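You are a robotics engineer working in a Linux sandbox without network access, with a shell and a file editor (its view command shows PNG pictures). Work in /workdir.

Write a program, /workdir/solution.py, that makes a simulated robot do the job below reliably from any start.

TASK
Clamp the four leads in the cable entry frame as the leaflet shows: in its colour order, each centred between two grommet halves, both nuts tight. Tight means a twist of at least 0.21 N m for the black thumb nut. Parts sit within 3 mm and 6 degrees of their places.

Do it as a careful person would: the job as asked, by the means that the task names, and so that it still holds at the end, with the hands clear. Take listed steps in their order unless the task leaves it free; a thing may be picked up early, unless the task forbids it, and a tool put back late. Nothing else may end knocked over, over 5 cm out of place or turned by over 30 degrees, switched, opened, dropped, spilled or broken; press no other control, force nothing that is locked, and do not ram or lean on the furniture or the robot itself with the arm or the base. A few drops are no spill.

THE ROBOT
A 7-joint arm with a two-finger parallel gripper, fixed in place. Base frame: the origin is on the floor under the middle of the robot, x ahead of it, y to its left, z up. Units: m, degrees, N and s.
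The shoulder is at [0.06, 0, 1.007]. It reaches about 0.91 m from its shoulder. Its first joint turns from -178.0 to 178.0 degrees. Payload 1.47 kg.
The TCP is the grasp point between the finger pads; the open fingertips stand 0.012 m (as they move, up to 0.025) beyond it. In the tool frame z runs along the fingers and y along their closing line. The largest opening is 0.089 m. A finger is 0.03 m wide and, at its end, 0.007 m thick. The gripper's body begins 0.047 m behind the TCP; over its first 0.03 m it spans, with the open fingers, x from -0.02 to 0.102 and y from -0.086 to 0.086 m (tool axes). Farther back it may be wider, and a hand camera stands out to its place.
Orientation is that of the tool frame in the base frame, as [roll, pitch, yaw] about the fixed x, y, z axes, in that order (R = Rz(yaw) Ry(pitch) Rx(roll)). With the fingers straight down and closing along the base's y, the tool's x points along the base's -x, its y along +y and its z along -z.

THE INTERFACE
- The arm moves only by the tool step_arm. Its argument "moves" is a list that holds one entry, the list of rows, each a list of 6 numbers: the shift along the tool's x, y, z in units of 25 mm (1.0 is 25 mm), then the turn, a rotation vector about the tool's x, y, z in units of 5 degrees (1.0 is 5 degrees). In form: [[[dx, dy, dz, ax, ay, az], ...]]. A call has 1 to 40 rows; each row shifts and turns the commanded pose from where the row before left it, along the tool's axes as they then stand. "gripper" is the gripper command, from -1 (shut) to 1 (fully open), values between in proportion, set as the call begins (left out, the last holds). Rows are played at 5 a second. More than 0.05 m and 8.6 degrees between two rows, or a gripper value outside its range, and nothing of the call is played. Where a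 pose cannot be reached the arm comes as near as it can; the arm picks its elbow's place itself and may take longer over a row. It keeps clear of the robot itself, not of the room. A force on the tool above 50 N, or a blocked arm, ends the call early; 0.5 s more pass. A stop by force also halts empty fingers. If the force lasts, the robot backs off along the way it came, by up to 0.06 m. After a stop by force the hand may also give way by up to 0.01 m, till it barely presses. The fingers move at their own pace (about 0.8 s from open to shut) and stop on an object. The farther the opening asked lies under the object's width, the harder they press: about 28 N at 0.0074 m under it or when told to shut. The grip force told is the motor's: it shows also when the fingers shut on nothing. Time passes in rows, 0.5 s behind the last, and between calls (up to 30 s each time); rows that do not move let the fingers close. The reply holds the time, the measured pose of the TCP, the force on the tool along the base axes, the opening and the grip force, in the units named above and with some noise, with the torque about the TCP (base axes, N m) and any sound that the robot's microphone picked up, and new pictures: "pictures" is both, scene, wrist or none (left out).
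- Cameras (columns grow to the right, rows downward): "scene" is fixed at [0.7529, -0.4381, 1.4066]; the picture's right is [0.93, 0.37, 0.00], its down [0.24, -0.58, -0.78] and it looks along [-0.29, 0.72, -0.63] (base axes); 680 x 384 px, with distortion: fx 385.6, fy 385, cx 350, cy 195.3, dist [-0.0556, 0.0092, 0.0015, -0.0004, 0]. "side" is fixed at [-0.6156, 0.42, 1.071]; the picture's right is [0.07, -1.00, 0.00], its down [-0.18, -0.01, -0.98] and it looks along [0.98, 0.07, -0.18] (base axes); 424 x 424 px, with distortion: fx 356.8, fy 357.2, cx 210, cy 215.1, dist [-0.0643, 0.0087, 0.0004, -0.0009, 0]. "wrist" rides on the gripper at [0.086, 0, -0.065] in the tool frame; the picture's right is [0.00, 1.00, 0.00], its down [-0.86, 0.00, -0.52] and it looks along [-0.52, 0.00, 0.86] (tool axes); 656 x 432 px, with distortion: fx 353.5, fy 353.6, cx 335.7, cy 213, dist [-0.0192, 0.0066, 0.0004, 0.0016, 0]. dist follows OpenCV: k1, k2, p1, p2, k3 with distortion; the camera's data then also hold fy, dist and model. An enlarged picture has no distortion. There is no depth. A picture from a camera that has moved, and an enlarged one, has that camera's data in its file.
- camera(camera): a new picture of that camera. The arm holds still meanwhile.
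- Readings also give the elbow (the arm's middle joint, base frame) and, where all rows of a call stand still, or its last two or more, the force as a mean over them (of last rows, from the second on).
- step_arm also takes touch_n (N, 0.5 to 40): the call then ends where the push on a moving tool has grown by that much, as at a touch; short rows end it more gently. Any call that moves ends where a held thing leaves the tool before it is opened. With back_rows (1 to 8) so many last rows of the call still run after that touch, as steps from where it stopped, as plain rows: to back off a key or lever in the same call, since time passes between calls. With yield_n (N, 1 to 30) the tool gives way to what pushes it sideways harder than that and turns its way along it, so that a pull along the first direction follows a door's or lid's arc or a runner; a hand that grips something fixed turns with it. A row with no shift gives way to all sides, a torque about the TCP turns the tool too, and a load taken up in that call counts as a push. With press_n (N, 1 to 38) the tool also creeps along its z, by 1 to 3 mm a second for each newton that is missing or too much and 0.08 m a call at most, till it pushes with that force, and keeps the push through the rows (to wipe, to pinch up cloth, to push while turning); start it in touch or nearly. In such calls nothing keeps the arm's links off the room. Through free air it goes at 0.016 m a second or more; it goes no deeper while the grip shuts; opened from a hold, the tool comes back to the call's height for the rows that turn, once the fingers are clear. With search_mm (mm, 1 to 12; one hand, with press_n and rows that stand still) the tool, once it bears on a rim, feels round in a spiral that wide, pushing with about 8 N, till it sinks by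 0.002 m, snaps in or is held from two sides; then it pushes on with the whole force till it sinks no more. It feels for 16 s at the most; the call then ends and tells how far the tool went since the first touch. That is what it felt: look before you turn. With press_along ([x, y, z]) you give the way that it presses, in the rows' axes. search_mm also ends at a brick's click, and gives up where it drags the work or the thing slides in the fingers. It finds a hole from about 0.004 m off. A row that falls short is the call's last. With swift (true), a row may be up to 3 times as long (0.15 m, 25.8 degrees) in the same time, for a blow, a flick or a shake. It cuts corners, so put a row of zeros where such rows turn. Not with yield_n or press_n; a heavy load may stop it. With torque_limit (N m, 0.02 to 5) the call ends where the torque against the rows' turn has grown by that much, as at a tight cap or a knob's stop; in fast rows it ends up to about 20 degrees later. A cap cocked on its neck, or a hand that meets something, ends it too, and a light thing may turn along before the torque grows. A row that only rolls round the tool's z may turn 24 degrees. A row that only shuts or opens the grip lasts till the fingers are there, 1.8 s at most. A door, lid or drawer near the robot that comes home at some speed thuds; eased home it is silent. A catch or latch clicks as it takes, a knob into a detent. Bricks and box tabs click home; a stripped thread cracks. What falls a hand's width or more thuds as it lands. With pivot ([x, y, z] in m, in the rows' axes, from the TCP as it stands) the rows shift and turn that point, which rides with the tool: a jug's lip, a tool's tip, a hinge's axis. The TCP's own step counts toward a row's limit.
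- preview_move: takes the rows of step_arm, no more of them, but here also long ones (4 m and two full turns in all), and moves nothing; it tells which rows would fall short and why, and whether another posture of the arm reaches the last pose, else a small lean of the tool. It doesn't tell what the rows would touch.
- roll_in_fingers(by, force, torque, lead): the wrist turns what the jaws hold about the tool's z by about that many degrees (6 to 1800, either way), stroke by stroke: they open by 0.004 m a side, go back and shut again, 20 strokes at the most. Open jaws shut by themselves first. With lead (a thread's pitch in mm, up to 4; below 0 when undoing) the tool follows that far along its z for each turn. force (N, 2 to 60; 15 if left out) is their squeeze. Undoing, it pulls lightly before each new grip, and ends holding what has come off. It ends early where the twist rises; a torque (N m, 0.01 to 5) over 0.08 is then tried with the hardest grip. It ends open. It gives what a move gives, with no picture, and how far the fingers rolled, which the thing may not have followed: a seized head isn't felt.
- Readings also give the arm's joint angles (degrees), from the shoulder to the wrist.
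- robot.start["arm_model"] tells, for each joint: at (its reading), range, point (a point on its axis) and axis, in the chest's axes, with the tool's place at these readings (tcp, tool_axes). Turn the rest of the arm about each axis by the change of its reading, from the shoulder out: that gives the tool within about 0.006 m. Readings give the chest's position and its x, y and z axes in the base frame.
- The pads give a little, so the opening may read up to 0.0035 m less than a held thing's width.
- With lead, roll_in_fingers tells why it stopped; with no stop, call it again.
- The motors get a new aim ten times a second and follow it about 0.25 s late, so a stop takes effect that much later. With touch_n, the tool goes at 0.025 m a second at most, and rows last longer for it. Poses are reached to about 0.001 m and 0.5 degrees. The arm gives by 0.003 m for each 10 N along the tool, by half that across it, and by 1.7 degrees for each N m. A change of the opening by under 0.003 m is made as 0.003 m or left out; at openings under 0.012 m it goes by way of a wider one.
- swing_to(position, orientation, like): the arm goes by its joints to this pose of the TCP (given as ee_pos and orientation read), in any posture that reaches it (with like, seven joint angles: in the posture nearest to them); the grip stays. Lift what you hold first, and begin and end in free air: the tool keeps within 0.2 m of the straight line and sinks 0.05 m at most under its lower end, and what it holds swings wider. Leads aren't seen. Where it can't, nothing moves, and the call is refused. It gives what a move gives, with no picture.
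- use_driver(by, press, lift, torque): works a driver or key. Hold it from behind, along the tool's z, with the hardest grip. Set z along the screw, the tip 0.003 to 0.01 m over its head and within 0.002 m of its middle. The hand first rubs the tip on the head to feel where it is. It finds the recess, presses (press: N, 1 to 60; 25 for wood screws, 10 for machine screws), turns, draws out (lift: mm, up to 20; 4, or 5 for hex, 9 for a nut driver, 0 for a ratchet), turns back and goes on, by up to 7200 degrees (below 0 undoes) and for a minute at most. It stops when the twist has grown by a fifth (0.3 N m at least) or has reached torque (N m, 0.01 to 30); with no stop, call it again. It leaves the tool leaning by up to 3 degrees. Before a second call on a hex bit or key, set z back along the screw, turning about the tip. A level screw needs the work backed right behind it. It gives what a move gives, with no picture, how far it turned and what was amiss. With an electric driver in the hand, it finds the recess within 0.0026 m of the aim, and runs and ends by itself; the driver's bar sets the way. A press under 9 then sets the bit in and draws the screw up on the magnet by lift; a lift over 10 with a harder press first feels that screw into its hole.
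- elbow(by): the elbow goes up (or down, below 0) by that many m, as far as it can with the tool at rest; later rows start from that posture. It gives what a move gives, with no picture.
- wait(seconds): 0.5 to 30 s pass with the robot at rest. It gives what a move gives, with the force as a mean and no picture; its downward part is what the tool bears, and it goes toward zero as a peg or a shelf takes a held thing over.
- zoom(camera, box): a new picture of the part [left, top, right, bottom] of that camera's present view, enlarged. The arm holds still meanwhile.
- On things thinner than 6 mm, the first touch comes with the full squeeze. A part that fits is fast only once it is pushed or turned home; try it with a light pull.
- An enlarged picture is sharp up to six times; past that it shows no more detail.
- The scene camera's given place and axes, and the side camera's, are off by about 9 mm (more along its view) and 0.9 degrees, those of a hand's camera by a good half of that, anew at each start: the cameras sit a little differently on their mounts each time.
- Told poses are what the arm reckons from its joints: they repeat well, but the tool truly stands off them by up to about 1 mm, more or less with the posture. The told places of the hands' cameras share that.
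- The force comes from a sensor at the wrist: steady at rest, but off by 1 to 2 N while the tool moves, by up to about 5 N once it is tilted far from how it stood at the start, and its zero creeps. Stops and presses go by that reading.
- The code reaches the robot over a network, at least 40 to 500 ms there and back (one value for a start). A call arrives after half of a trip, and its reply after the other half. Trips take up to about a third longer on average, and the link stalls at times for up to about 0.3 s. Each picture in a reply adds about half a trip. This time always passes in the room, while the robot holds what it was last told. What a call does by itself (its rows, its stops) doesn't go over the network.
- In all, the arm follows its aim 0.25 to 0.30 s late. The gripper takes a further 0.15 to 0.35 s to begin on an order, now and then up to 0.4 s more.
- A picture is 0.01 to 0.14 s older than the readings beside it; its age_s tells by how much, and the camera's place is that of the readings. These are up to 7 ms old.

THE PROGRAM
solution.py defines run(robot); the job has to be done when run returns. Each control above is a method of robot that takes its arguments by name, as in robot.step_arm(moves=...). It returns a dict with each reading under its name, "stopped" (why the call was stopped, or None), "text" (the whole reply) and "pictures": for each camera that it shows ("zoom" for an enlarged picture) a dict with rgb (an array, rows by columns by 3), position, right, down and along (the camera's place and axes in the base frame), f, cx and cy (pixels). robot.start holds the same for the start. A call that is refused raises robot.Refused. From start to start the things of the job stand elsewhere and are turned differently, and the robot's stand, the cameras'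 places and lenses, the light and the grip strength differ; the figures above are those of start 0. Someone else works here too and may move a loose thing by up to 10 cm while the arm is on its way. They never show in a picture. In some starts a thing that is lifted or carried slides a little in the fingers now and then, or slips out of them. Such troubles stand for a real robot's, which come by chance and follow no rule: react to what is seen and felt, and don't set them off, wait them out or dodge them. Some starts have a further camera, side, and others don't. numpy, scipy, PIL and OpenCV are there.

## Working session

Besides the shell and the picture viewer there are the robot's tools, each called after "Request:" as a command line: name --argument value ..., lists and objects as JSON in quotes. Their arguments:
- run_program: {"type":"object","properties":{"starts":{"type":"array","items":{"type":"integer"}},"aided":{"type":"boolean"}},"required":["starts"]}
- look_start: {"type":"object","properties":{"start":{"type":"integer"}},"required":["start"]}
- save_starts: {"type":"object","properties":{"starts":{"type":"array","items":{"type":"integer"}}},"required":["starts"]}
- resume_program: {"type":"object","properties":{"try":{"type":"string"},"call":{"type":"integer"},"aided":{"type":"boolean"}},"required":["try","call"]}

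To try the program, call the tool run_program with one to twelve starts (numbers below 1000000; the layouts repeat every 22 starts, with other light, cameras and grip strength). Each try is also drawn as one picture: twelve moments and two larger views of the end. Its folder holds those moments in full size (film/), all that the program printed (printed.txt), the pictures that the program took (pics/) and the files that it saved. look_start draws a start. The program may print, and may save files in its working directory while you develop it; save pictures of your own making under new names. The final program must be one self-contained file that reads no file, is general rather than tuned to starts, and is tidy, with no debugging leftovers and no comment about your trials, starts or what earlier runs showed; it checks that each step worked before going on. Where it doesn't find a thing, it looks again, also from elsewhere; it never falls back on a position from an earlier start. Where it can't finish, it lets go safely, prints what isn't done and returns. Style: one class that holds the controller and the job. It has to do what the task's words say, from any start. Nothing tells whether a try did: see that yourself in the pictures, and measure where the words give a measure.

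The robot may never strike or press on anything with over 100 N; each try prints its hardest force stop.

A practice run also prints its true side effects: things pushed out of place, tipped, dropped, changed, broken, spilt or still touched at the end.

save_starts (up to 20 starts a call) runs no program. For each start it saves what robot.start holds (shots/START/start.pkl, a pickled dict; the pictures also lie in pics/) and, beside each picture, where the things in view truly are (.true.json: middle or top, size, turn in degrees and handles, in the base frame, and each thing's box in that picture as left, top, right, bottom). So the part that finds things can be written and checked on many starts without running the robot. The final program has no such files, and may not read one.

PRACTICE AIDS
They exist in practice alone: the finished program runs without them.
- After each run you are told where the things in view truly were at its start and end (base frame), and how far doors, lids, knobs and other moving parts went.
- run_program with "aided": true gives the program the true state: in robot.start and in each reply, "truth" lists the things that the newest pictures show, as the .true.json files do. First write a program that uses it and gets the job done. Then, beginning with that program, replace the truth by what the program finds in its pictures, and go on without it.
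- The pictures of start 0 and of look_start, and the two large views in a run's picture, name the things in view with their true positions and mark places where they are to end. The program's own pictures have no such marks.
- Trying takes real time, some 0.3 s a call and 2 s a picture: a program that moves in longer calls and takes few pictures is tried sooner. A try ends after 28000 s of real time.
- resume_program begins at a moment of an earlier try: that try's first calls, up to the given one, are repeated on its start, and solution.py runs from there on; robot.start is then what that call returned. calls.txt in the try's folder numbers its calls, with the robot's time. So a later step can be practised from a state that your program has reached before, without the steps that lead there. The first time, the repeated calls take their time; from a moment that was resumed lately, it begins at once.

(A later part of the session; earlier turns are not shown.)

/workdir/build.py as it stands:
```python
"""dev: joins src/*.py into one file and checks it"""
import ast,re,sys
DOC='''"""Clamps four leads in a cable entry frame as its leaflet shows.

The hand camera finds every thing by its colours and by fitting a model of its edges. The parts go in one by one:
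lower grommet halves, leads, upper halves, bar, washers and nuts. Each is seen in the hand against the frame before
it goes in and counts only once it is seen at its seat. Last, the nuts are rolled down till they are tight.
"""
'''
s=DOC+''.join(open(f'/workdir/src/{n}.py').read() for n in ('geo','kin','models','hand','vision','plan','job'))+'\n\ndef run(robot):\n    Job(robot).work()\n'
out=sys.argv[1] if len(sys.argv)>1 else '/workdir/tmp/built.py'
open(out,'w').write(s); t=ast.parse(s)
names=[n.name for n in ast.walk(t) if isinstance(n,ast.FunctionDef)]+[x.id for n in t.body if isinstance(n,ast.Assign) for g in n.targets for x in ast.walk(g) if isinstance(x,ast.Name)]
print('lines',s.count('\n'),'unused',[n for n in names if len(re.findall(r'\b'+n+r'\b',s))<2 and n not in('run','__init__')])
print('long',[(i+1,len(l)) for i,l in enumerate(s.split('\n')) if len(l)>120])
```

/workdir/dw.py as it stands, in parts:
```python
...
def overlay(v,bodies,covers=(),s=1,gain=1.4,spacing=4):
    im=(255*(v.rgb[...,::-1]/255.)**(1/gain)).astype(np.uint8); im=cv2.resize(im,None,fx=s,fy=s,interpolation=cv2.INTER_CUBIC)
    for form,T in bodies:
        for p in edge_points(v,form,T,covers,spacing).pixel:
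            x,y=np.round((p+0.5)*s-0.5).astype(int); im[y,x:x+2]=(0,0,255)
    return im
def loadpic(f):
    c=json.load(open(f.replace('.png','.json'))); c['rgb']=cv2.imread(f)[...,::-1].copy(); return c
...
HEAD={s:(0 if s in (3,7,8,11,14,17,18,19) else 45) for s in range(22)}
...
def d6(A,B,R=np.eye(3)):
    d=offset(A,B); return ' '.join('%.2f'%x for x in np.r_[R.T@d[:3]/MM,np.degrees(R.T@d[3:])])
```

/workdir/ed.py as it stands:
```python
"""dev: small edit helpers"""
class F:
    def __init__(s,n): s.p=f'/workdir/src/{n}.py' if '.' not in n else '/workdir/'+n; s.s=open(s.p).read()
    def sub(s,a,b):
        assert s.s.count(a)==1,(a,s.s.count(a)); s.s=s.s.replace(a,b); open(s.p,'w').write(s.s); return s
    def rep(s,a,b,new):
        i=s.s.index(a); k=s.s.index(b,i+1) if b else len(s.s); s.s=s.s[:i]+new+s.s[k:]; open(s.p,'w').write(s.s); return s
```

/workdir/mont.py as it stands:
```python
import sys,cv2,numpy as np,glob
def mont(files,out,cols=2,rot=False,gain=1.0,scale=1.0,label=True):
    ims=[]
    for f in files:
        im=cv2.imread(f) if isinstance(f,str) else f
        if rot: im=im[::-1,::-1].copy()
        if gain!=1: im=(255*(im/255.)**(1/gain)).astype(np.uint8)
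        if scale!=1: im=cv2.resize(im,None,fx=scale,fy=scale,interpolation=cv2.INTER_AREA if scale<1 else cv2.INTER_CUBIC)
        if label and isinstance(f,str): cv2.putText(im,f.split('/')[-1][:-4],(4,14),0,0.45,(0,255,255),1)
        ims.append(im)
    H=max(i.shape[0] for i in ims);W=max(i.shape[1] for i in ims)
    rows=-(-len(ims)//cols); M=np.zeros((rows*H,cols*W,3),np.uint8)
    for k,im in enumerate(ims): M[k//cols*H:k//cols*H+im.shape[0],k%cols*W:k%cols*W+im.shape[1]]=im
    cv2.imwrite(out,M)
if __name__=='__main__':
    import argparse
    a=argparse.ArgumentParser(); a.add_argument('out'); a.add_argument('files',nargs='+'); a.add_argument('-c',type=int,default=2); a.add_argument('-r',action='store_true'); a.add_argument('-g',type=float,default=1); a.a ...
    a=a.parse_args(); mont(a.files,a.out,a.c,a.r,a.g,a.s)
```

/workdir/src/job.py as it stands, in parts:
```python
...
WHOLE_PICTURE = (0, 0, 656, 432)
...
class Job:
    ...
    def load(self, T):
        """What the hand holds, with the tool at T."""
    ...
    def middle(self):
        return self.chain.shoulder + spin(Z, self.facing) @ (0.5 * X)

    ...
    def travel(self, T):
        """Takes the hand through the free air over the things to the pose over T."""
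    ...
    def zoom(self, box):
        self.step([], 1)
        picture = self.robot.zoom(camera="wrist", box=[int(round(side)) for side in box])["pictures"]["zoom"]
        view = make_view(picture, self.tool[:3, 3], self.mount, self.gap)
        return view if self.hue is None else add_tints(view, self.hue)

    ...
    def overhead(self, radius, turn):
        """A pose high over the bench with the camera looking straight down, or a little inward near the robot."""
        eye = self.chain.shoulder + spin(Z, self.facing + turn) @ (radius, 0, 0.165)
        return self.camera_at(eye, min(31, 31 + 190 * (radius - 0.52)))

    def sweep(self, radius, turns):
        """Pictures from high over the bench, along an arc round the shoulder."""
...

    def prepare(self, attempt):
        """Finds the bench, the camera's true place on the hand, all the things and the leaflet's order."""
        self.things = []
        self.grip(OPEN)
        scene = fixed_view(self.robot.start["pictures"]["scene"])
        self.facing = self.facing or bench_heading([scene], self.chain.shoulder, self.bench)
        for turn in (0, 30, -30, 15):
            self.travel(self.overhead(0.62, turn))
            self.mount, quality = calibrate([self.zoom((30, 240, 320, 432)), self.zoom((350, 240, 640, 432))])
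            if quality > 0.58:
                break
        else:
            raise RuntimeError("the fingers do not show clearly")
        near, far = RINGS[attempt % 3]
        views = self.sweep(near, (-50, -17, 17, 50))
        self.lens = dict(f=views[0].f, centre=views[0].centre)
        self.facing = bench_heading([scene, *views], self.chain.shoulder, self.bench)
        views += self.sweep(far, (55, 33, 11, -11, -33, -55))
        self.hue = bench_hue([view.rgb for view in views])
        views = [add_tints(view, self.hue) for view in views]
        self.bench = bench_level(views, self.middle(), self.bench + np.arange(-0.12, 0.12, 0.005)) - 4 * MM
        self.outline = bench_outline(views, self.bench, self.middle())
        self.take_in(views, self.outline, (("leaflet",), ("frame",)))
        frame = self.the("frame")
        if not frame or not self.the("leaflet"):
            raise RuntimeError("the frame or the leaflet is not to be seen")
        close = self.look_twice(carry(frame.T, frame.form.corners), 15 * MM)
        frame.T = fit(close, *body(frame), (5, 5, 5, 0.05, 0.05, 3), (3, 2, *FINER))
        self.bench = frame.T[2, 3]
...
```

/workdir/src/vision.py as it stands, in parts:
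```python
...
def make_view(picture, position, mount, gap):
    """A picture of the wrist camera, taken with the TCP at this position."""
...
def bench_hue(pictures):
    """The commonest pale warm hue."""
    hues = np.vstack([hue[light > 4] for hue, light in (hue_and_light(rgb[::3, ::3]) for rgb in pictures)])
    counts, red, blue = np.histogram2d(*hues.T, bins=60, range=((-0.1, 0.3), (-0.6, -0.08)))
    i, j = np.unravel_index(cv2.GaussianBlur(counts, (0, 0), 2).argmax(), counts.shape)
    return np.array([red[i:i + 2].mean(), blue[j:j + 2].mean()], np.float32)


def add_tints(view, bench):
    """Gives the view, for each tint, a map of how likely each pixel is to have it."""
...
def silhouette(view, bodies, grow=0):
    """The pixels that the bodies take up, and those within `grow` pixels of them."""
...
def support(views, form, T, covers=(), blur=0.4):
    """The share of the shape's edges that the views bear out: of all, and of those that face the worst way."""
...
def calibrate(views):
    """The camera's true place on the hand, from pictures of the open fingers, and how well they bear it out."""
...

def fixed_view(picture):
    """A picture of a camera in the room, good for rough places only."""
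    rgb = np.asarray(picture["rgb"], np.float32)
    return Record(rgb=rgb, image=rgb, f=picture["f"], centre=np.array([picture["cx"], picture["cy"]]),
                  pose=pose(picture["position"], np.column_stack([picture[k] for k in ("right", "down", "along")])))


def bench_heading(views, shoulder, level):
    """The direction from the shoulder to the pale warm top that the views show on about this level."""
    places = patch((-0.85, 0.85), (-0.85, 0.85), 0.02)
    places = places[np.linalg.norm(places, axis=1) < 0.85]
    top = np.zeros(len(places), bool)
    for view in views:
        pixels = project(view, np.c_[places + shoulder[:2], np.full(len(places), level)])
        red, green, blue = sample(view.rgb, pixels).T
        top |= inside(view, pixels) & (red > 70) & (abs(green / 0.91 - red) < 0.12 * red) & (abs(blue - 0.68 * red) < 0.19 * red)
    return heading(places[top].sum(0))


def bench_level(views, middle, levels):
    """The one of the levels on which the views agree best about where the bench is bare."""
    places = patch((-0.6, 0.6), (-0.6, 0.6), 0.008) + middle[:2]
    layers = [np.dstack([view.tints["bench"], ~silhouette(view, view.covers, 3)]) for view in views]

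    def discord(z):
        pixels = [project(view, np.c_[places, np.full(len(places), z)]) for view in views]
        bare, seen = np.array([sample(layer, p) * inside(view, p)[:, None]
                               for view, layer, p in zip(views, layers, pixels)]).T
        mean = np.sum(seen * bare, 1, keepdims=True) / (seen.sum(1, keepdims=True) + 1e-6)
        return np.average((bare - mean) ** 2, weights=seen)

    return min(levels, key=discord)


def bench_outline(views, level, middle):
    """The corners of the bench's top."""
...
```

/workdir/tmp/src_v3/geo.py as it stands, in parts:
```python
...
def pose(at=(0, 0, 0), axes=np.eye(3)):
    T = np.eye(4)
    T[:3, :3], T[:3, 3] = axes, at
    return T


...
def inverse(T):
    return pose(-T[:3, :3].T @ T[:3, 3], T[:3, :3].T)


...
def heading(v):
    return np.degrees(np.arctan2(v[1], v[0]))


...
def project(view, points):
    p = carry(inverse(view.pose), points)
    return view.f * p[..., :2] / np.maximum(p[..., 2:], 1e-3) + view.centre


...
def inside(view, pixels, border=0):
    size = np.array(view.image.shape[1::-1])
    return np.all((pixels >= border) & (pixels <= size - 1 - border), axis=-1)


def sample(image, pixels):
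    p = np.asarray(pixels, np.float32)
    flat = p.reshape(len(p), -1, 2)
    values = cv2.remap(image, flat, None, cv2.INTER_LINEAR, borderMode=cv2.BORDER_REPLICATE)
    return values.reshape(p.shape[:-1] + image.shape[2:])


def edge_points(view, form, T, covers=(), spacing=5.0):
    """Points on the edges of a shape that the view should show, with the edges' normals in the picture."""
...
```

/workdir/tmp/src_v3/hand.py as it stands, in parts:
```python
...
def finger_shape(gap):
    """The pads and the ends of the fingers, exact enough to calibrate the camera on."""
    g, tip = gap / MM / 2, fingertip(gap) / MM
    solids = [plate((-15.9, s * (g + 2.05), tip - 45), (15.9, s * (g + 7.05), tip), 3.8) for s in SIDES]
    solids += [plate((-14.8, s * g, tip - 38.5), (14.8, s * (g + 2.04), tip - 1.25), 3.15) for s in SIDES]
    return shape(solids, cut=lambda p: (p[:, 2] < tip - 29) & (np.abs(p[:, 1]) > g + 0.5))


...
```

```bash
cd /workdir && cat runs/041_start60/log.txt | cut -c1-420; cat > tmp/a.py <<'EOF'
from dw import *
rows=[]
for d in sorted(glob.glob('runs/04[01]_*')):
    fs=sorted(glob.glob(d+'/pics/*zoom.png'),key=lambda f:int(f.split('/')[-1].split('_')[0])); meta=pickle.load(open(d+'/meta.pk','rb')); cs=sorted(meta)
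    out=[]
    for k in range(0,8,2):
        if k+1>=len(fs): break
        ps=[loadpic(f) for f in fs[k:k+2]]
        if ps[0]['f']<500: break
        vs=[make_view(p,meta[c]['tool'][:3,3],CAMERA,meta[c]['gap']) for p,c in zip(ps,cs[k:k+2])]
        M,q=calibrate(vs); out.append('%.2f [%s]'%(q,d6(CAMERA,M)))
        if k==0 and d[-2:] in('55','57','62'):
            T=inverse(M@inverse(CAMERA)); rows.append(np.hstack([overlay(Record(**{**vars(v),'pose':CAMERA,'covers':[]}),[(finger_shape(v.gap),T)],gain=2.2,spacing=8) for v in vs]))
    print(d[-2:],'gap %.1f'%(meta[cs[0]]['gap']/MM),*out,sep='  ')
cv2.imwrite('tmp/m.jpg',np.vstack(rows))
EOF
./py tmp/a.py
```

```text
c15 t22 !REFUSED swing_to it found no way there; nothing moved {'position': [-0.12691691270987146, 0.3398306383548952, 1.0841301604789249], 'orientation': [180.0, -17.699999999999992, 118.8129503673959], 'like': [118.79188038665134, -31.970103868745007, 0.0007740375034556792, 132.66665675630742, -0.003550035201159215, 61.60328640394693, -0.00019215988928067418]} [83.4, -32.0, 1.9, 132.7, 1.3, 61.6, -1.1]
c16 t25 !REFUSED swing_to it found no way there; nothing moved {'position': [-0.12691691270987146, 0.3398306383548952, 1.0841301604789249], 'orientation': [180.0, -17.699999999999992, 118.8129503673959], 'like': [118.79188038665134, -31.970103868745007, 0.0007740375034556792, 132.66665675630742, -0.003550035201159215, 61.60328640394693, -0.00019215988928067418]} [101.1, -31.9, 1.1, 132.7, 0.6, 61.7, -0.5]
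c19 t30 !REFUSED swing_to it found no way there; nothing moved {'position': [-0.2825136337781877, 0.5165274561755773, 1.072190851012098], 'orientation': [180.0, -31.000000000000007, 123.54930061216048], 'like': [123.53077665113346, 5.3863580933493225, -0.00016546660993076303, 105.44888309558475, -0.003485602397626752, 38.16459799258414, 0.0026940902788794574]} [171.2, -43.1, -36.9, 130.7, -32.2, 70.6, 26.9]
c19 t30 !REFUSED swing_to it found no way there; nothing moved {'position': [-0.2086798425563534, 0.4093183949267607, 1.129101094502721], 'orientation': [175.48225197771833, -26.809613802517667, 122.57833685300679], 'like': [147.36538832556673, -18.85682095332534, -18.450082733304964, 118.07444154779236, -16.101742801198814, 54.382298996292064, 13.451347045139439]} [171.2, -43.1, -36.9, 130.7, -32.2, 70.6, 26.9]
c20 t33 !REFUSED swing_to it found no way there; nothing moved {'position': [-0.2825136337781877, 0.5165274561755773, 1.072190851012098], 'orientation': [180.0, -31.000000000000007, 123.54930061216048], 'like': [123.53077665113346, 5.3863580933493225, -0.00016546660993076303, 105.44888309558475, -0.003485602397626752, 38.16459799258414, 0.0026940902788794574]} [169.6, -22.6, -36.0, 117.2, -26.6, 57.4, 20.9]
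c20 t33 !REFUSED swing_to it found no way there; nothing moved {'position': [-0.25566214256564834, 0.45013655466876756, 1.1255292060756479], 'orientation': [174.0603243369291, -29.982154775326904, 125.61910358851209], 'like': [146.56538832556674, -8.60682095332534, -18.000082733304964, 111.32444154779238, -13.301742801198815, 47.78229899629207, 10.451347045139439]} [169.6, -22.6, -36.0, 117.2, -26.6, 57.4, 20.9]
c20 t33 !REFUSED swing_to it found no way there; nothing moved {'position': [-0.25566214256564834, 0.45013655466876756, 1.1255292060756479], 'orientation': [174.0603243369291, -29.982154775326904, 125.61910358851209]} [169.6, -22.6, -36.0, 117.2, -26.6, 57.4, 20.9]
44  gap 88.8  0.49 [6.84 -6.08 -0.62 0.17 0.24 -0.14]  0.59 [6.79 -5.28 -1.77 -0.26 0.35 0.52]
45  gap 88.8  0.73 [-0.70 3.39 -0.86 0.39 -0.32 0.02]
46  gap 88.8  0.67 [-2.24 0.33 -0.60 0.28 -0.54 0.63]
47  gap 88.7  0.64 [-0.92 -5.89 1.77 0.62 0.02 -0.03]
48  gap 88.8  0.64 [1.84 4.92 -1.67 -0.03 0.49 0.23]
49  gap 89.0  0.52 [1.09 1.07 -3.17 -0.38 -0.01 0.23]  0.68 [1.56 1.16 0.36 0.03 -0.43 0.03]
50  gap 88.8  0.64 [1.10 -1.73 -7.76 -0.44 -0.08 -0.36]
51  gap 88.8  0.64 [3.46 -3.82 -1.98 -0.18 -0.18 -0.49]
52  gap 88.9  0.62 [-0.54 3.78 -2.70 0.22 -0.24 -0.46]
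53  gap 88.8  0.69 [-0.89 -0.83 4.42 -0.09 0.16 0.04]
54  gap 88.7  0.71 [-4.20 -3.71 -4.79 -0.16 0.69 -0.11]
55  gap 88.8  0.55 [-4.65 1.24 13.68 0.40 0.60 0.24]  0.51 [-2.03 4.49 9.22 1.23 -0.11 0.85]  0.49 [-3.13 -1.02 13.69 -0.29 -0.85 -0.60]  0.51 [-1.46 0.61 17.57 -0.03 -2.71 0.15]
56  gap 88.8  0.65 [-6.87 2.85 4.19 -0.12 0.25 0.20]
57  gap 88.9  0.41 [-6.65 0.09 17.77 0.75 0.65 0.10]  0.47 [4.18 -6.55 18.42 -0.37 0.13 -1.43]  0.52 [-2.36 -0.53 9.11 1.43 3.11 1.97]  0.47 [4.24 -5.40 15.79 -0.56 0.30 -0.72]
58  gap 88.8  0.61 [1.29 0.71 9.89 -0.29 0.21 -0.33]
59  gap 88.8  0.66 [9.90 -1.70 -8.13 0.06 -0.24 0.35]
60  gap 88.8  0.70 [-4.73 -2.47 12.14 0.13 0.58 0.20]
61  gap 88.8  0.65 [-2.22 -2.09 0.97 0.36 0.10 -0.50]
62  gap 88.7  0.56 [-1.80 -3.09 4.75 0.17 0.46 0.90]  0.40 [0.22 -3.67 -1.63 -0.78 2.08 -0.22]  0.48 [-3.70 1.07 10.36 0.55 0.43 2.27]  0.56 [-1.41 -3.19 2.12 0.27 0.08 0.78]
63  gap 88.7  0.63 [-5.82 -1.35 2.40 0.85 0.21 -0.04]
64  gap 88.8  0.63 [-1.94 3.98 1.68 0.11 0.30 -0.06]
65  gap 88.8  0.67 [-2.18 5.75 2.90 -0.27 0.10 0.29]
```

View /workdir/tmp/m.jpg

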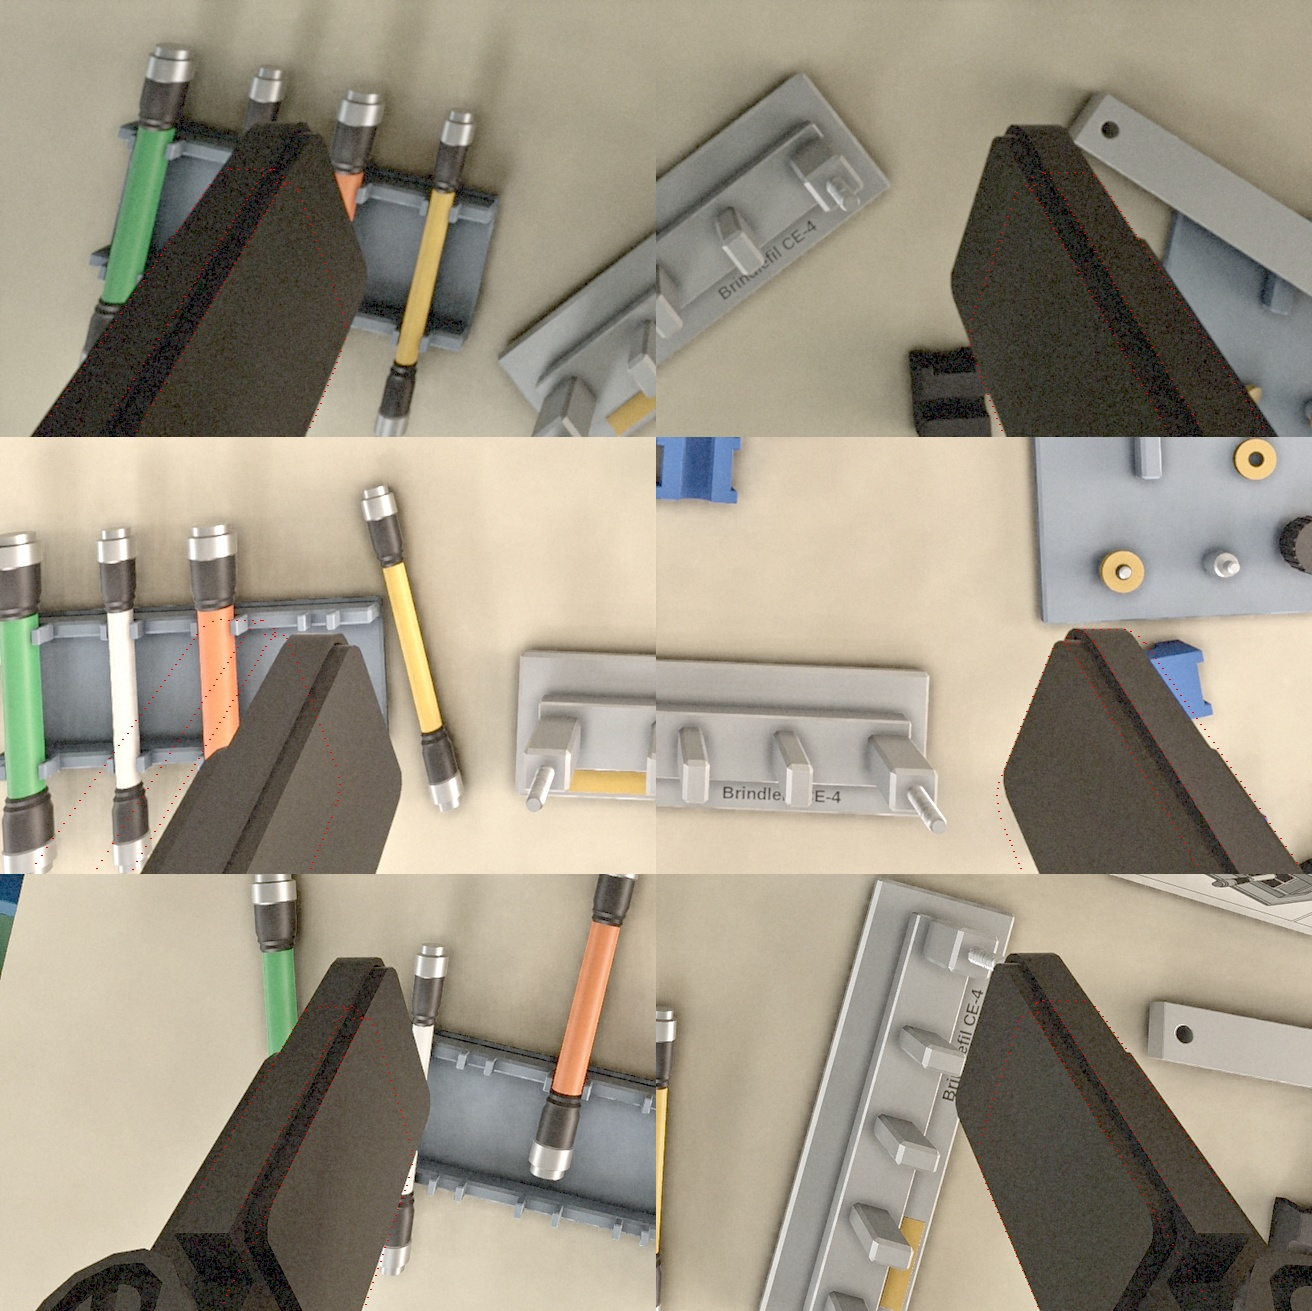

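```bash
cd /workdir && cat > tmp/e.py <<'EOF'
from ed import F
F('vision').rep('def calibrate(views):','''

# ---------------------------------------------------------------- finding things''','''def calibrate(views):
    """The camera's true place on the hand, from pictures of the open fingers, and how well they bear it out."""
    form = finger_shape(views[0].gap)
    fixed = [Record(**{**vars(view), "pose": CAMERA, "covers": []}) for view in views]
    shifts = np.array(list(itertools.product(range(-18, 19, 2), range(-18, 19, 2), range(-30, 31, 2))))
    shifts, contrast = shifts @ CAMERA[:3, :3].T * MM, 0
    for view in fixed:
        marks = edge_points(view, form, LEVEL, spacing=12)
        grey, pixels = cv2.GaussianBlur(view.image.mean(2), (0, 0), 4), project(view, marks.world + shifts[:, None])
        sides = [sample(grey, pixels + 8 * s * marks.normal) for s in SIDES]
        contrast += np.sum(np.abs(sides[0] - sides[1]) * inside(view, pixels), axis=1)
    results = []
    for shift in shifts[np.argsort(-contrast)[:5]]:
        T = fit(fixed, form, pose(shift), (3, 3, 3, 0.01, 0.01, 0.01), (1.5, 1.5, 1, 1), slack=1e-6)
        T = fit(fixed, form, T, (2, 2, 2, 1, 1, 1), (1, 0.7, 0.5, 0.4, 0.3, 0.2, 0.2, *[0.1] * 5), slack=1e-6)
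        results.append((inverse(T) @ CAMERA, support(fixed, form, T, blur=0.15)[0]))
    return max(results, key=lambda result: result[1])
''')
EOF
./py tmp/e.py; cat > tmp/a.py <<'EOF'
from dw import *
for d in sorted(glob.glob('runs/04[01]_*')):
    fs=sorted(glob.glob(d+'/pics/*zoom.png'),key=lambda f:int(f.split('/')[-1].split('_')[0])); meta=pickle.load(open(d+'/meta.pk','rb')); cs=sorted(meta)
    out=[]; al=[]; t0=time.time()
    for k in range(0,8,2):
        if k+1>=len(fs): break
        ps=[loadpic(f) for f in fs[k:k+2]]
        if ps[0]['f']<500: break
        vs=[make_view(p,meta[c]['tool'][:3,3],CAMERA,meta[c]['gap']) for p,c in zip(ps,cs[k:k+2])]; al+=vs
        M,q=calibrate(vs); out.append('%.2f [%s]'%(q,d6(CAMERA,M)))
    if len(al)>2: M,q=calibrate(al); out.append('all %.2f [%s]'%(q,d6(CAMERA,M)))
    print(d[-2:],'%.1fs'%(time.time()-t0),'\n      '.join(out))
EOF
./py tmp/a.py
```

```text
44 2.1s 0.58 [6.80 -5.29 -1.75 -0.27 0.34 0.52]
      0.59 [6.79 -5.28 -1.77 -0.25 0.34 0.52]
      all 0.59 [6.79 -5.28 -1.77 -0.26 0.35 0.53]
45 0.6s 0.73 [-0.70 3.39 -0.85 0.39 -0.32 0.02]
46 0.6s 0.67 [-2.24 0.33 -0.60 0.28 -0.54 0.63]
47 0.5s 0.64 [-0.92 -5.89 1.77 0.62 0.02 -0.03]
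48 0.5s 0.64 [1.84 4.92 -1.67 -0.03 0.49 0.23]
49 1.9s 0.69 [1.50 1.04 0.31 0.02 -0.39 -0.02]
      0.68 [1.55 1.15 0.35 0.03 -0.42 0.03]
      all 0.69 [1.54 1.10 0.34 0.03 -0.41 0.01]
50 0.5s 0.64 [1.10 -1.73 -7.76 -0.44 -0.08 -0.36]
51 0.5s 0.64 [3.46 -3.82 -1.98 -0.18 -0.18 -0.49]
52 0.5s 0.62 [-0.54 3.78 -2.70 0.22 -0.24 -0.46]
53 0.5s 0.69 [-0.89 -0.82 4.42 -0.09 0.16 0.05]
54 0.5s 0.71 [-4.20 -3.71 -4.80 -0.16 0.69 -0.11]
55 3.8s 0.63 [-4.59 1.71 6.39 0.64 0.51 0.39]
      0.56 [-4.68 1.57 8.03 0.46 0.61 0.38]
      0.64 [-4.76 1.72 6.19 0.62 0.66 0.40]
      0.63 [-4.58 1.64 6.38 0.59 0.52 0.36]
      all 0.63 [-4.64 1.72 6.34 0.62 0.56 0.39]
56 0.5s 0.65 [-6.86 2.85 4.19 -0.12 0.24 0.20]
57 3.5s 0.64 [0.99 -4.91 13.40 -0.11 -0.03 0.53]
      0.69 [0.98 -4.98 13.37 -0.12 -0.02 0.51]
      0.68 [1.03 -4.82 13.41 -0.07 -0.06 0.57]
      0.67 [0.95 -5.03 13.36 -0.14 -0.00 0.49]
      all 0.67 [0.99 -4.94 13.39 -0.11 -0.04 0.52]
58 0.5s 0.70 [1.29 0.67 7.91 -0.19 0.22 -0.41]
59 0.5s 0.66 [9.89 -1.70 -8.13 0.06 -0.24 0.35]
60 0.4s 0.22 [0.22 -13.61 -17.97 1.60 0.24 -0.32]
61 0.4s 0.65 [-2.22 -2.09 0.96 0.36 0.10 -0.51]
62 3.1s 0.69 [-1.47 -3.18 -3.76 0.32 0.15 0.75]
      0.69 [-1.46 -3.29 -3.69 0.29 0.12 0.70]
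      0.71 [-1.50 -3.21 -3.76 0.30 0.17 0.73]
      0.69 [-1.50 -3.27 -3.73 0.30 0.16 0.71]
      all 0.70 [-1.50 -3.25 -3.75 0.30 0.16 0.72]
63 0.5s 0.63 [-5.82 -1.35 2.40 0.85 0.21 -0.04]
64 0.5s 0.63 [-1.94 3.98 1.68 0.11 0.30 -0.06]
65 0.5s 0.67 [-2.18 5.74 2.89 -0.27 0.10 0.29]
```

```bash
cd /workdir && cat > tmp/a.py <<'EOF'
from dw import *
d='runs/041_start60'
fs=sorted(glob.glob(d+'/pics/*.png'),key=lambda f:int(f.split('/')[-1].split('_')[0])); print(fs)
ims=[cv2.resize(cv2.imread(f),(656,432)) for f in fs if 'zoom' in f][:2]+[cv2.resize(cv2.imread(f),(656,432)) for f in fs if 'scene' in f][:1]+[cv2.resize(cv2.imread(d+'/film.png')[620:980,:640],(656,432))]
ims+=[ims[0]*0]*(4-len(ims))
cv2.imwrite('tmp/m.jpg',np.vstack([np.hstack(ims[:2]),np.hstack(ims[2:4])]))
EOF
./py tmp/a.py; ls shots
```

```text
['runs/041_start60/pics/000_scene.png', 'runs/041_start60/pics/000_wrist.png', 'runs/041_start60/pics/000_side.png', 'runs/041_start60/pics/005_zoom.png', 'runs/041_start60/pics/007_zoom.png', 'runs/041_start60/pics/011_zoom.png', 'runs/041_start60/pics/015_zoom.png', 'runs/041_start60/pics/018_zoom.png', 'runs/041_start60/pics/026_zoom.png']
0
1
10
11
12
13
14
15
16
17
18
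19
2
20
21
28
3
4
5
6
7
8
9
```

View /workdir/tmp/m.jpg

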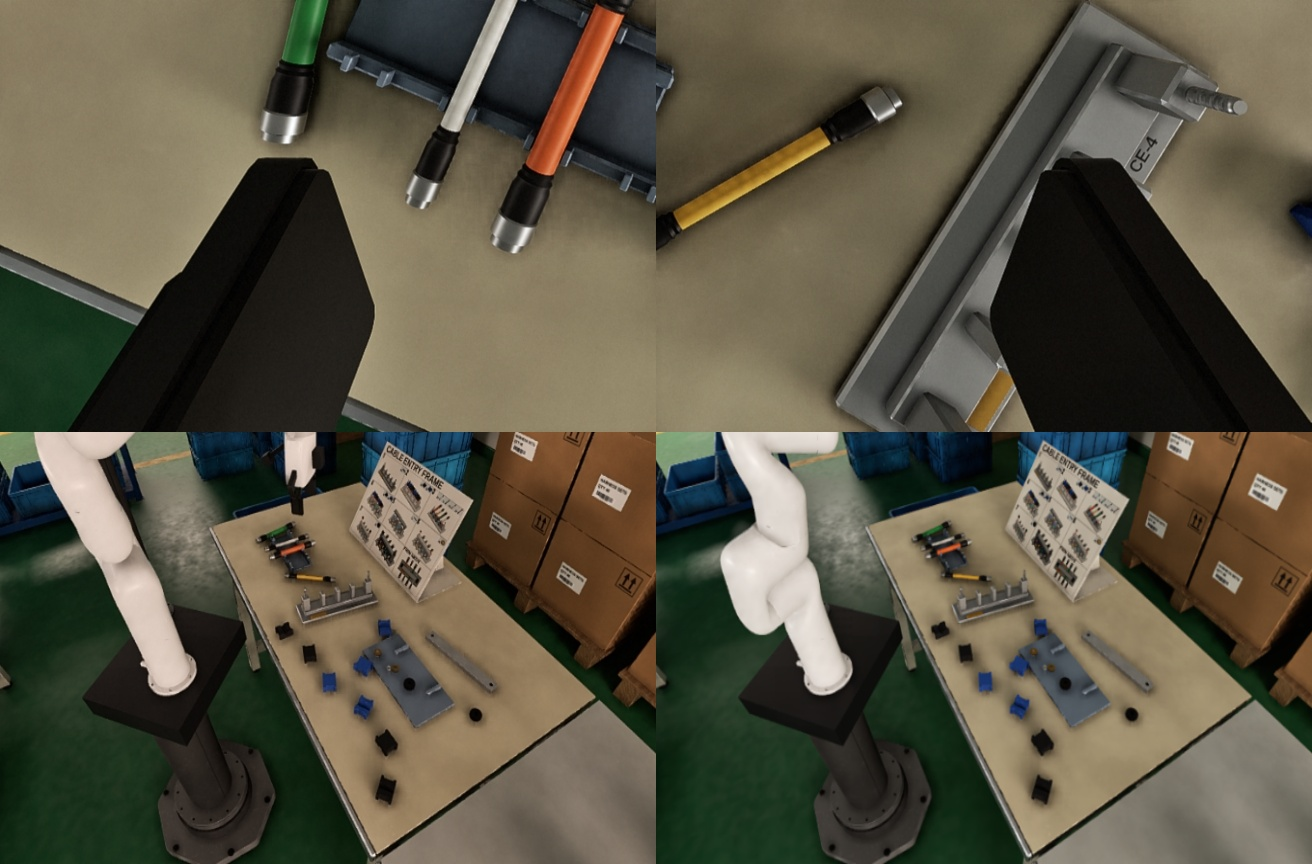

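```bash
cd /workdir && cat > tmp/a.py <<'EOF'
from dw import *
out=[]
for d in sorted(glob.glob('runs/04[01]_*'))+sorted(glob.glob('runs/01[45]_*')):
    s=int(d.split('start')[1]); p=loadpic(d+'/pics/000_scene.png'); v=fixed_view(p); sh=np.array([.06,0,1.007])
    e,a=v.pose[:3,3],v.pose[:3,2]; P=e+a*(0.757-e[2])/a[2]
    out.append('%d:%d aim %.0f r%.2f col %.0f'%(s,HEAD[s%22],heading(P-sh),np.hypot(*(P-sh)[:2]),bench_heading([v],sh,.757)))
print(*[' | '.join(out[i:i+4]) for i in range(0,len(out),4)],sep='\n')
d='runs/041_start60'
fs=sorted(glob.glob(d+'/pics/*zoom.png')); meta=pickle.load(open(d+'/meta.pk','rb')); cs=sorted(meta)
vs=[make_view(loadpic(f),meta[c]['tool'][:3,3],CAMERA,meta[c]['gap']) for f,c in zip(fs[:2],cs)]
form=finger_shape(vs[0].gap); fixed=[Record(**{**vars(view), "pose": CAMERA, "covers": []}) for view in vs]
shifts = np.array(list(itertools.product(range(-18, 19, 2), range(-18, 19, 2), range(-30, 31, 2))))
shifts, contrast = shifts @ CAMERA[:3, :3].T * MM, 0
for view in fixed:
    marks = edge_points(view, form, LEVEL, spacing=12)
    grey, pixels = cv2.GaussianBlur(view.image.mean(2), (0, 0), 4), project(view, marks.world + shifts[:, None])
    sides = [sample(grey, pixels + 8 * s * marks.normal) for s in SIDES]
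    contrast += np.sum(np.abs(sides[0] - sides[1]) * inside(view, pixels), axis=1)
for i in np.argsort(-contrast)[:12]: print((-shifts[i]/MM).round(1),contrast[i].round())
i=np.linalg.norm(-shifts/MM-[-4.73,-2.47,12.14],axis=1).argmin(); print(-shifts[i]/MM,contrast[i],len(marks.pixel))
EOF
./py tmp/a.py
```

```text
44:45 aim 50 r0.50 col 53 | 45:45 aim 39 r0.42 col 19 | 46:45 aim 31 r0.48 col 43 | 47:0 aim -5 r0.38 col -8
48:45 aim 37 r0.61 col 41 | 49:45 aim 46 r0.49 col 46 | 50:45 aim 53 r0.47 col 52 | 51:0 aim -24 r0.35 col -6
52:0 aim -9 r0.42 col -6 | 53:45 aim 37 r0.56 col 45 | 54:45 aim 33 r0.56 col 43 | 55:0 aim 1 r0.42 col 13
56:45 aim 59 r0.55 col 52 | 57:45 aim 21 r0.47 col 43 | 58:0 aim -14 r0.53 col -14 | 59:45 aim 44 r0.55 col 45
60:45 aim 28 r0.45 col 69 | 61:0 aim -7 r0.44 col -3 | 62:0 aim -12 r0.39 col 14 | 63:0 aim -4 r0.43 col 2
64:45 aim 45 r0.52 col 48 | 65:45 aim 38 r0.47 col 43 | 0:45 aim 38 r0.50 col 43 | 1:45 aim 38 r0.50 col 42
10:45 aim 38 r0.55 col 41 | 2:45 aim 29 r0.53 col 38 | 3:0 aim -11 r0.43 col -7 | 4:45 aim 37 r0.55 col 43
5:45 aim 42 r0.41 col 50 | 7:0 aim -18 r0.39 col -1 | 8:0 aim -16 r0.42 col -2 | 9:45 aim 47 r0.49 col 41
11:0 aim -4 r0.39 col -2 | 12:45 aim 43 r0.43 col 50 | 13:45 aim 26 r0.44 col 44 | 14:0 aim 5 r0.36 col -8
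15:45 aim 48 r0.50 col 41 | 16:45 aim 43 r0.45 col 44 | 17:0 aim -4 r0.36 col -6 | 18:0 aim -5 r0.42 col -19
19:0 aim -1 r0.38 col 8 | 20:45 aim 41 r0.50 col 47 | 21:45 aim 41 r0.49 col 55 | 6:45 aim 52 r0.44 col 43
[  0.1 -16.  -23.3] 6419.0
[  4.9 -14.  -27.4] 6365.0
[  0.8 -16.  -20.6] 6323.0
[ -0.3 -16.  -18.9] 6280.0
[  1.1 -16.  -25. ] 6258.0
[-2.8 -4.  12.3] 6253.0
[  4.5 -14.  -23. ] 6179.0
[  5.2 -14.  -31.9] 6165.0
[ -1.  -16.  -21.6] 6097.0
[  3.9 -14.  -25.7] 6067.0
[  5.9 -14.  -29.1] 6043.0
[  5.6 -14.  -24.7] 6023.0
[-4.4957 -2.     11.3044] 5976.418 102
```

```bash
cd /workdir && cat > tmp/e.py <<'EOF'
from ed import F
v=F('vision')
v.rep('''        marks = edge_points(view, form, LEVEL, spacing=12)''','''    results = []''','''        marks, bare = edge_points(view, form, LEVEL, spacing=8), np.float32(~silhouette(view, [(form, LEVEL)]))
        outward = sum(s * sample(bare, marks.pixel + 3 * s * marks.normal).ravel() for s in SIDES)
        grey, pixels = cv2.GaussianBlur(view.image.mean(2), (0, 0), 4), project(view, marks.world + shifts[:, None])
        contrast += sum(s * sample(grey, pixels + 8 * s * marks.normal) for s in SIDES) @ outward
''')
v.sub("np.argsort(-contrast)[:5]","np.argsort(-contrast)[:8]")
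v.rep('def bench_heading(','def bench_level(','')
v.rep('def fixed_view(','def bench_level(','')
j=F('job')
j.rep('''        scene = fixed_view(''','''        self.bench = bench_level(''','''        self.face_bench()
        near, far = RINGS[attempt % 3]
        views = self.sweep(near, (-50, -17, 17, 50)) + self.sweep(far, (55, 33, 11, -11, -33, -55))
''')
j.sub('''    def prepare(self, attempt):
        """Finds the bench, the camera's true place on the hand, all the things and the leaflet's order."""''','''    def face_bench(self):
        """Finds the camera's true place on the hand, and the bench, at which the room's camera is roughly aimed."""
        scene = self.robot.start["pictures"]["scene"]
        eye, along = np.array(scene["position"]), np.array(scene["along"])
        self.facing = self.facing or heading(eye + along * (self.bench - eye[2]) / along[2] - self.chain.shoulder)
        views, fingers = [], []
        for turn in (25, 0, -25):
            views += self.sweep(0.6, [turn])
            fingers += [self.zoom((30, 230, 320, 432)), self.zoom((350, 230, 640, 432))]
        self.mount, quality = calibrate(fingers)
        self.lens, self.hue = dict(f=views[0].f, centre=views[0].centre), bench_hue([view.rgb for view in views])
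        outline = bench_outline([add_tints(view, self.hue) for view in views], self.bench, self.middle())
        moments = cv2.moments(outline - np.float32(self.chain.shoulder[:2]))
        self.facing = heading((moments["m10"], moments["m01"]))
        if quality < 0.5:
            raise RuntimeError("the fingers do not show clearly")

    def prepare(self, attempt):
        """Finds the bench, all the things and the leaflet's order."""''')
EOF
./py tmp/e.py; cat > tmp/a.py <<'EOF'
from dw import *
for d in sorted(glob.glob('runs/04[01]_*')):
    fs=sorted(glob.glob(d+'/pics/*zoom.png'),key=lambda f:int(f.split('/')[-1].split('_')[0])); meta=pickle.load(open(d+'/meta.pk','rb')); cs=sorted(meta)
    out=[]; al=[]; t0=time.time()
    for k in range(0,8,2):
        if k+1>=len(fs): break
        ps=[loadpic(f) for f in fs[k:k+2]]
        if ps[0]['f']<500: break
        vs=[make_view(p,meta[c]['tool'][:3,3],CAMERA,meta[c]['gap']) for p,c in zip(ps,cs[k:k+2])]; al+=vs
        M,q=calibrate(vs); out.append('%.2f [%s]'%(q,d6(CAMERA,M)))
    if len(al)>2: M,q=calibrate(al); out.append('all %.2f [%s]'%(q,d6(CAMERA,M)))
    print(d[-2:],'%.1fs'%(time.time()-t0),'\n      '.join(out))
EOF
./py tmp/a.py
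```

```text
44 2.1s 0.58 [6.80 -5.30 -1.75 -0.27 0.34 0.52]
      0.59 [6.79 -5.28 -1.77 -0.25 0.34 0.52]
      all 0.59 [6.79 -5.28 -1.77 -0.26 0.35 0.53]
45 0.5s 0.73 [-0.70 3.39 -0.85 0.39 -0.32 0.02]
46 0.5s 0.67 [-2.24 0.33 -0.60 0.28 -0.54 0.63]
47 0.5s 0.64 [-0.92 -5.89 1.77 0.62 0.02 -0.03]
48 0.5s 0.64 [1.84 4.92 -1.67 -0.03 0.49 0.23]
49 2.1s 0.69 [1.50 1.04 0.31 0.02 -0.39 -0.02]
      0.68 [1.56 1.15 0.36 0.03 -0.42 0.03]
      all 0.69 [1.54 1.10 0.34 0.03 -0.41 0.01]
50 0.5s 0.64 [1.10 -1.73 -7.76 -0.44 -0.08 -0.36]
51 0.5s 0.64 [3.46 -3.82 -1.98 -0.18 -0.18 -0.49]
52 0.5s 0.62 [-0.54 3.78 -2.70 0.22 -0.24 -0.46]
53 0.6s 0.69 [-0.89 -0.82 4.42 -0.09 0.16 0.05]
54 0.6s 0.71 [-4.20 -3.71 -4.80 -0.16 0.69 -0.11]
55 4.6s 0.63 [-4.59 1.71 6.39 0.64 0.51 0.39]
      0.63 [-4.69 1.70 6.27 0.61 0.62 0.38]
      0.64 [-4.76 1.71 6.20 0.62 0.66 0.40]
      0.63 [-4.58 1.64 6.38 0.59 0.52 0.36]
      all 0.63 [-4.64 1.72 6.34 0.62 0.56 0.39]
56 0.6s 0.65 [-6.86 2.85 4.19 -0.12 0.24 0.20]
57 4.5s 0.64 [0.99 -4.91 13.40 -0.11 -0.03 0.53]
      0.69 [0.98 -4.98 13.37 -0.12 -0.02 0.51]
      0.68 [1.03 -4.82 13.41 -0.07 -0.06 0.57]
      0.67 [0.95 -5.03 13.36 -0.14 -0.00 0.49]
      all 0.67 [0.99 -4.94 13.39 -0.11 -0.04 0.52]
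58 0.7s 0.70 [1.29 0.67 7.91 -0.19 0.22 -0.41]
59 0.6s 0.66 [9.89 -1.70 -8.13 0.06 -0.24 0.35]
60 0.6s 0.70 [-4.73 -2.47 12.14 0.13 0.58 0.20]
61 0.6s 0.65 [-2.22 -2.09 0.97 0.36 0.10 -0.51]
62 4.5s 0.69 [-1.47 -3.18 -3.76 0.32 0.15 0.75]
      0.69 [-1.46 -3.29 -3.69 0.29 0.12 0.70]
      0.71 [-1.50 -3.21 -3.76 0.30 0.17 0.73]
      0.69 [-1.50 -3.27 -3.73 0.30 0.16 0.71]
      all 0.70 [-1.50 -3.25 -3.75 0.30 0.16 0.72]
63 0.6s 0.63 [-5.82 -1.35 2.40 0.85 0.21 -0.04]
64 0.6s 0.63 [-1.94 3.98 1.68 0.11 0.30 -0.06]
65 0.7s 0.67 [-2.18 5.74 2.89 -0.27 0.10 0.29]
```

```bash
cd /workdir && cat > tmp/e.py <<'EOF'
from ed import F
j=F('job')
j.sub("self.zoom((30, 230, 320, 432)), self.zoom((350, 230, 640, 432))","self.zoom((15, 225, 330, 432)), self.zoom((341, 225, 656, 432))")
j.sub('''        for turn in turns:
            self.travel(self.overhead(radius, turn))
            views.append(self.zoom(WHOLE_PICTURE))
            views[-1].covers += self.load(views[-1].tool)
''','''        for turn in turns:
            with contextlib.suppress(self.robot.Refused):
                self.travel(self.overhead(radius, turn))
                views.append(self.zoom(WHOLE_PICTURE))
                views[-1].covers += self.load(views[-1].tool)
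        if not views:
            raise RuntimeError("no way over the bench")
''')
j.sub('''        for turn in (25, 0, -25):
            views += self.sweep(0.6, [turn])''','''        for turn in (20, 0, -20):
            views += self.sweep(0.58, [turn])''')
EOF
./py tmp/e.py; python3 build.py; sed -n '/def face_bench/,/def take_in/p' src/job.py; grep -n "RINGS =" src/job.py
```

```text
lines 1884 unused []
long [(458, 122), (740, 125), (816, 126), (1574, 121), (1645, 123), (1660, 122), (1686, 121), (1696, 122), (1768, 127), (1876, 126)]
    def face_bench(self):
        """Finds the camera's true place on the hand, and the bench, at which the room's camera is roughly aimed."""
        scene = self.robot.start["pictures"]["scene"]
        eye, along = np.array(scene["position"]), np.array(scene["along"])
        self.facing = self.facing or heading(eye + along * (self.bench - eye[2]) / along[2] - self.chain.shoulder)
        views, fingers = [], []
        for turn in (20, 0, -20):
            views += self.sweep(0.58, [turn])
            fingers += [self.zoom((15, 225, 330, 432)), self.zoom((341, 225, 656, 432))]
        self.mount, quality = calibrate(fingers)
        self.lens, self.hue = dict(f=views[0].f, centre=views[0].centre), bench_hue([view.rgb for view in views])
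        outline = bench_outline([add_tints(view, self.hue) for view in views], self.bench, self.middle())
        moments = cv2.moments(outline - np.float32(self.chain.shoulder[:2]))
        self.facing = heading((moments["m10"], moments["m01"]))
        if quality < 0.5:
            raise RuntimeError("the fingers do not show clearly")

    def prepare(self, attempt):
        """Finds the bench, all the things and the leaflet's order."""
        self.things = []
        self.grip(OPEN)
        self.face_bench()
        near, far = RINGS[attempt % 3]
        views = self.sweep(near, (-50, -17, 17, 50)) + self.sweep(far, (55, 33, 11, -11, -33, -55))
        self.bench = bench_level(views, self.middle(), self.bench + np.arange(-0.12, 0.12, 0.005)) - 4 * MM
        self.outline = bench_outline(views, self.bench, self.middle())
        self.take_in(views, self.outline, (("leaflet",), ("frame",)))
        frame = self.the("frame")
        if not frame or not self.the("leaflet"):
            raise RuntimeError("the frame or the leaflet is not to be seen")
        close = self.look_twice(carry(frame.T, frame.form.corners), 15 * MM)
        frame.T = fit(close, *body(frame), (5, 5, 5, 0.05, 0.05, 3), (3, 2, *FINER))
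        self.bench = frame.T[2, 3]
        self.take_in(views, self.outline, SEARCH_ORDER)
        self.read_leaflet()

    def take_in(self, views, area, groups, anyhow=False):
10:RINGS = ((0.45, 0.66), (0.48, 0.62), (0.44, 0.57))      # how far from the shoulder the bench is looked over
```

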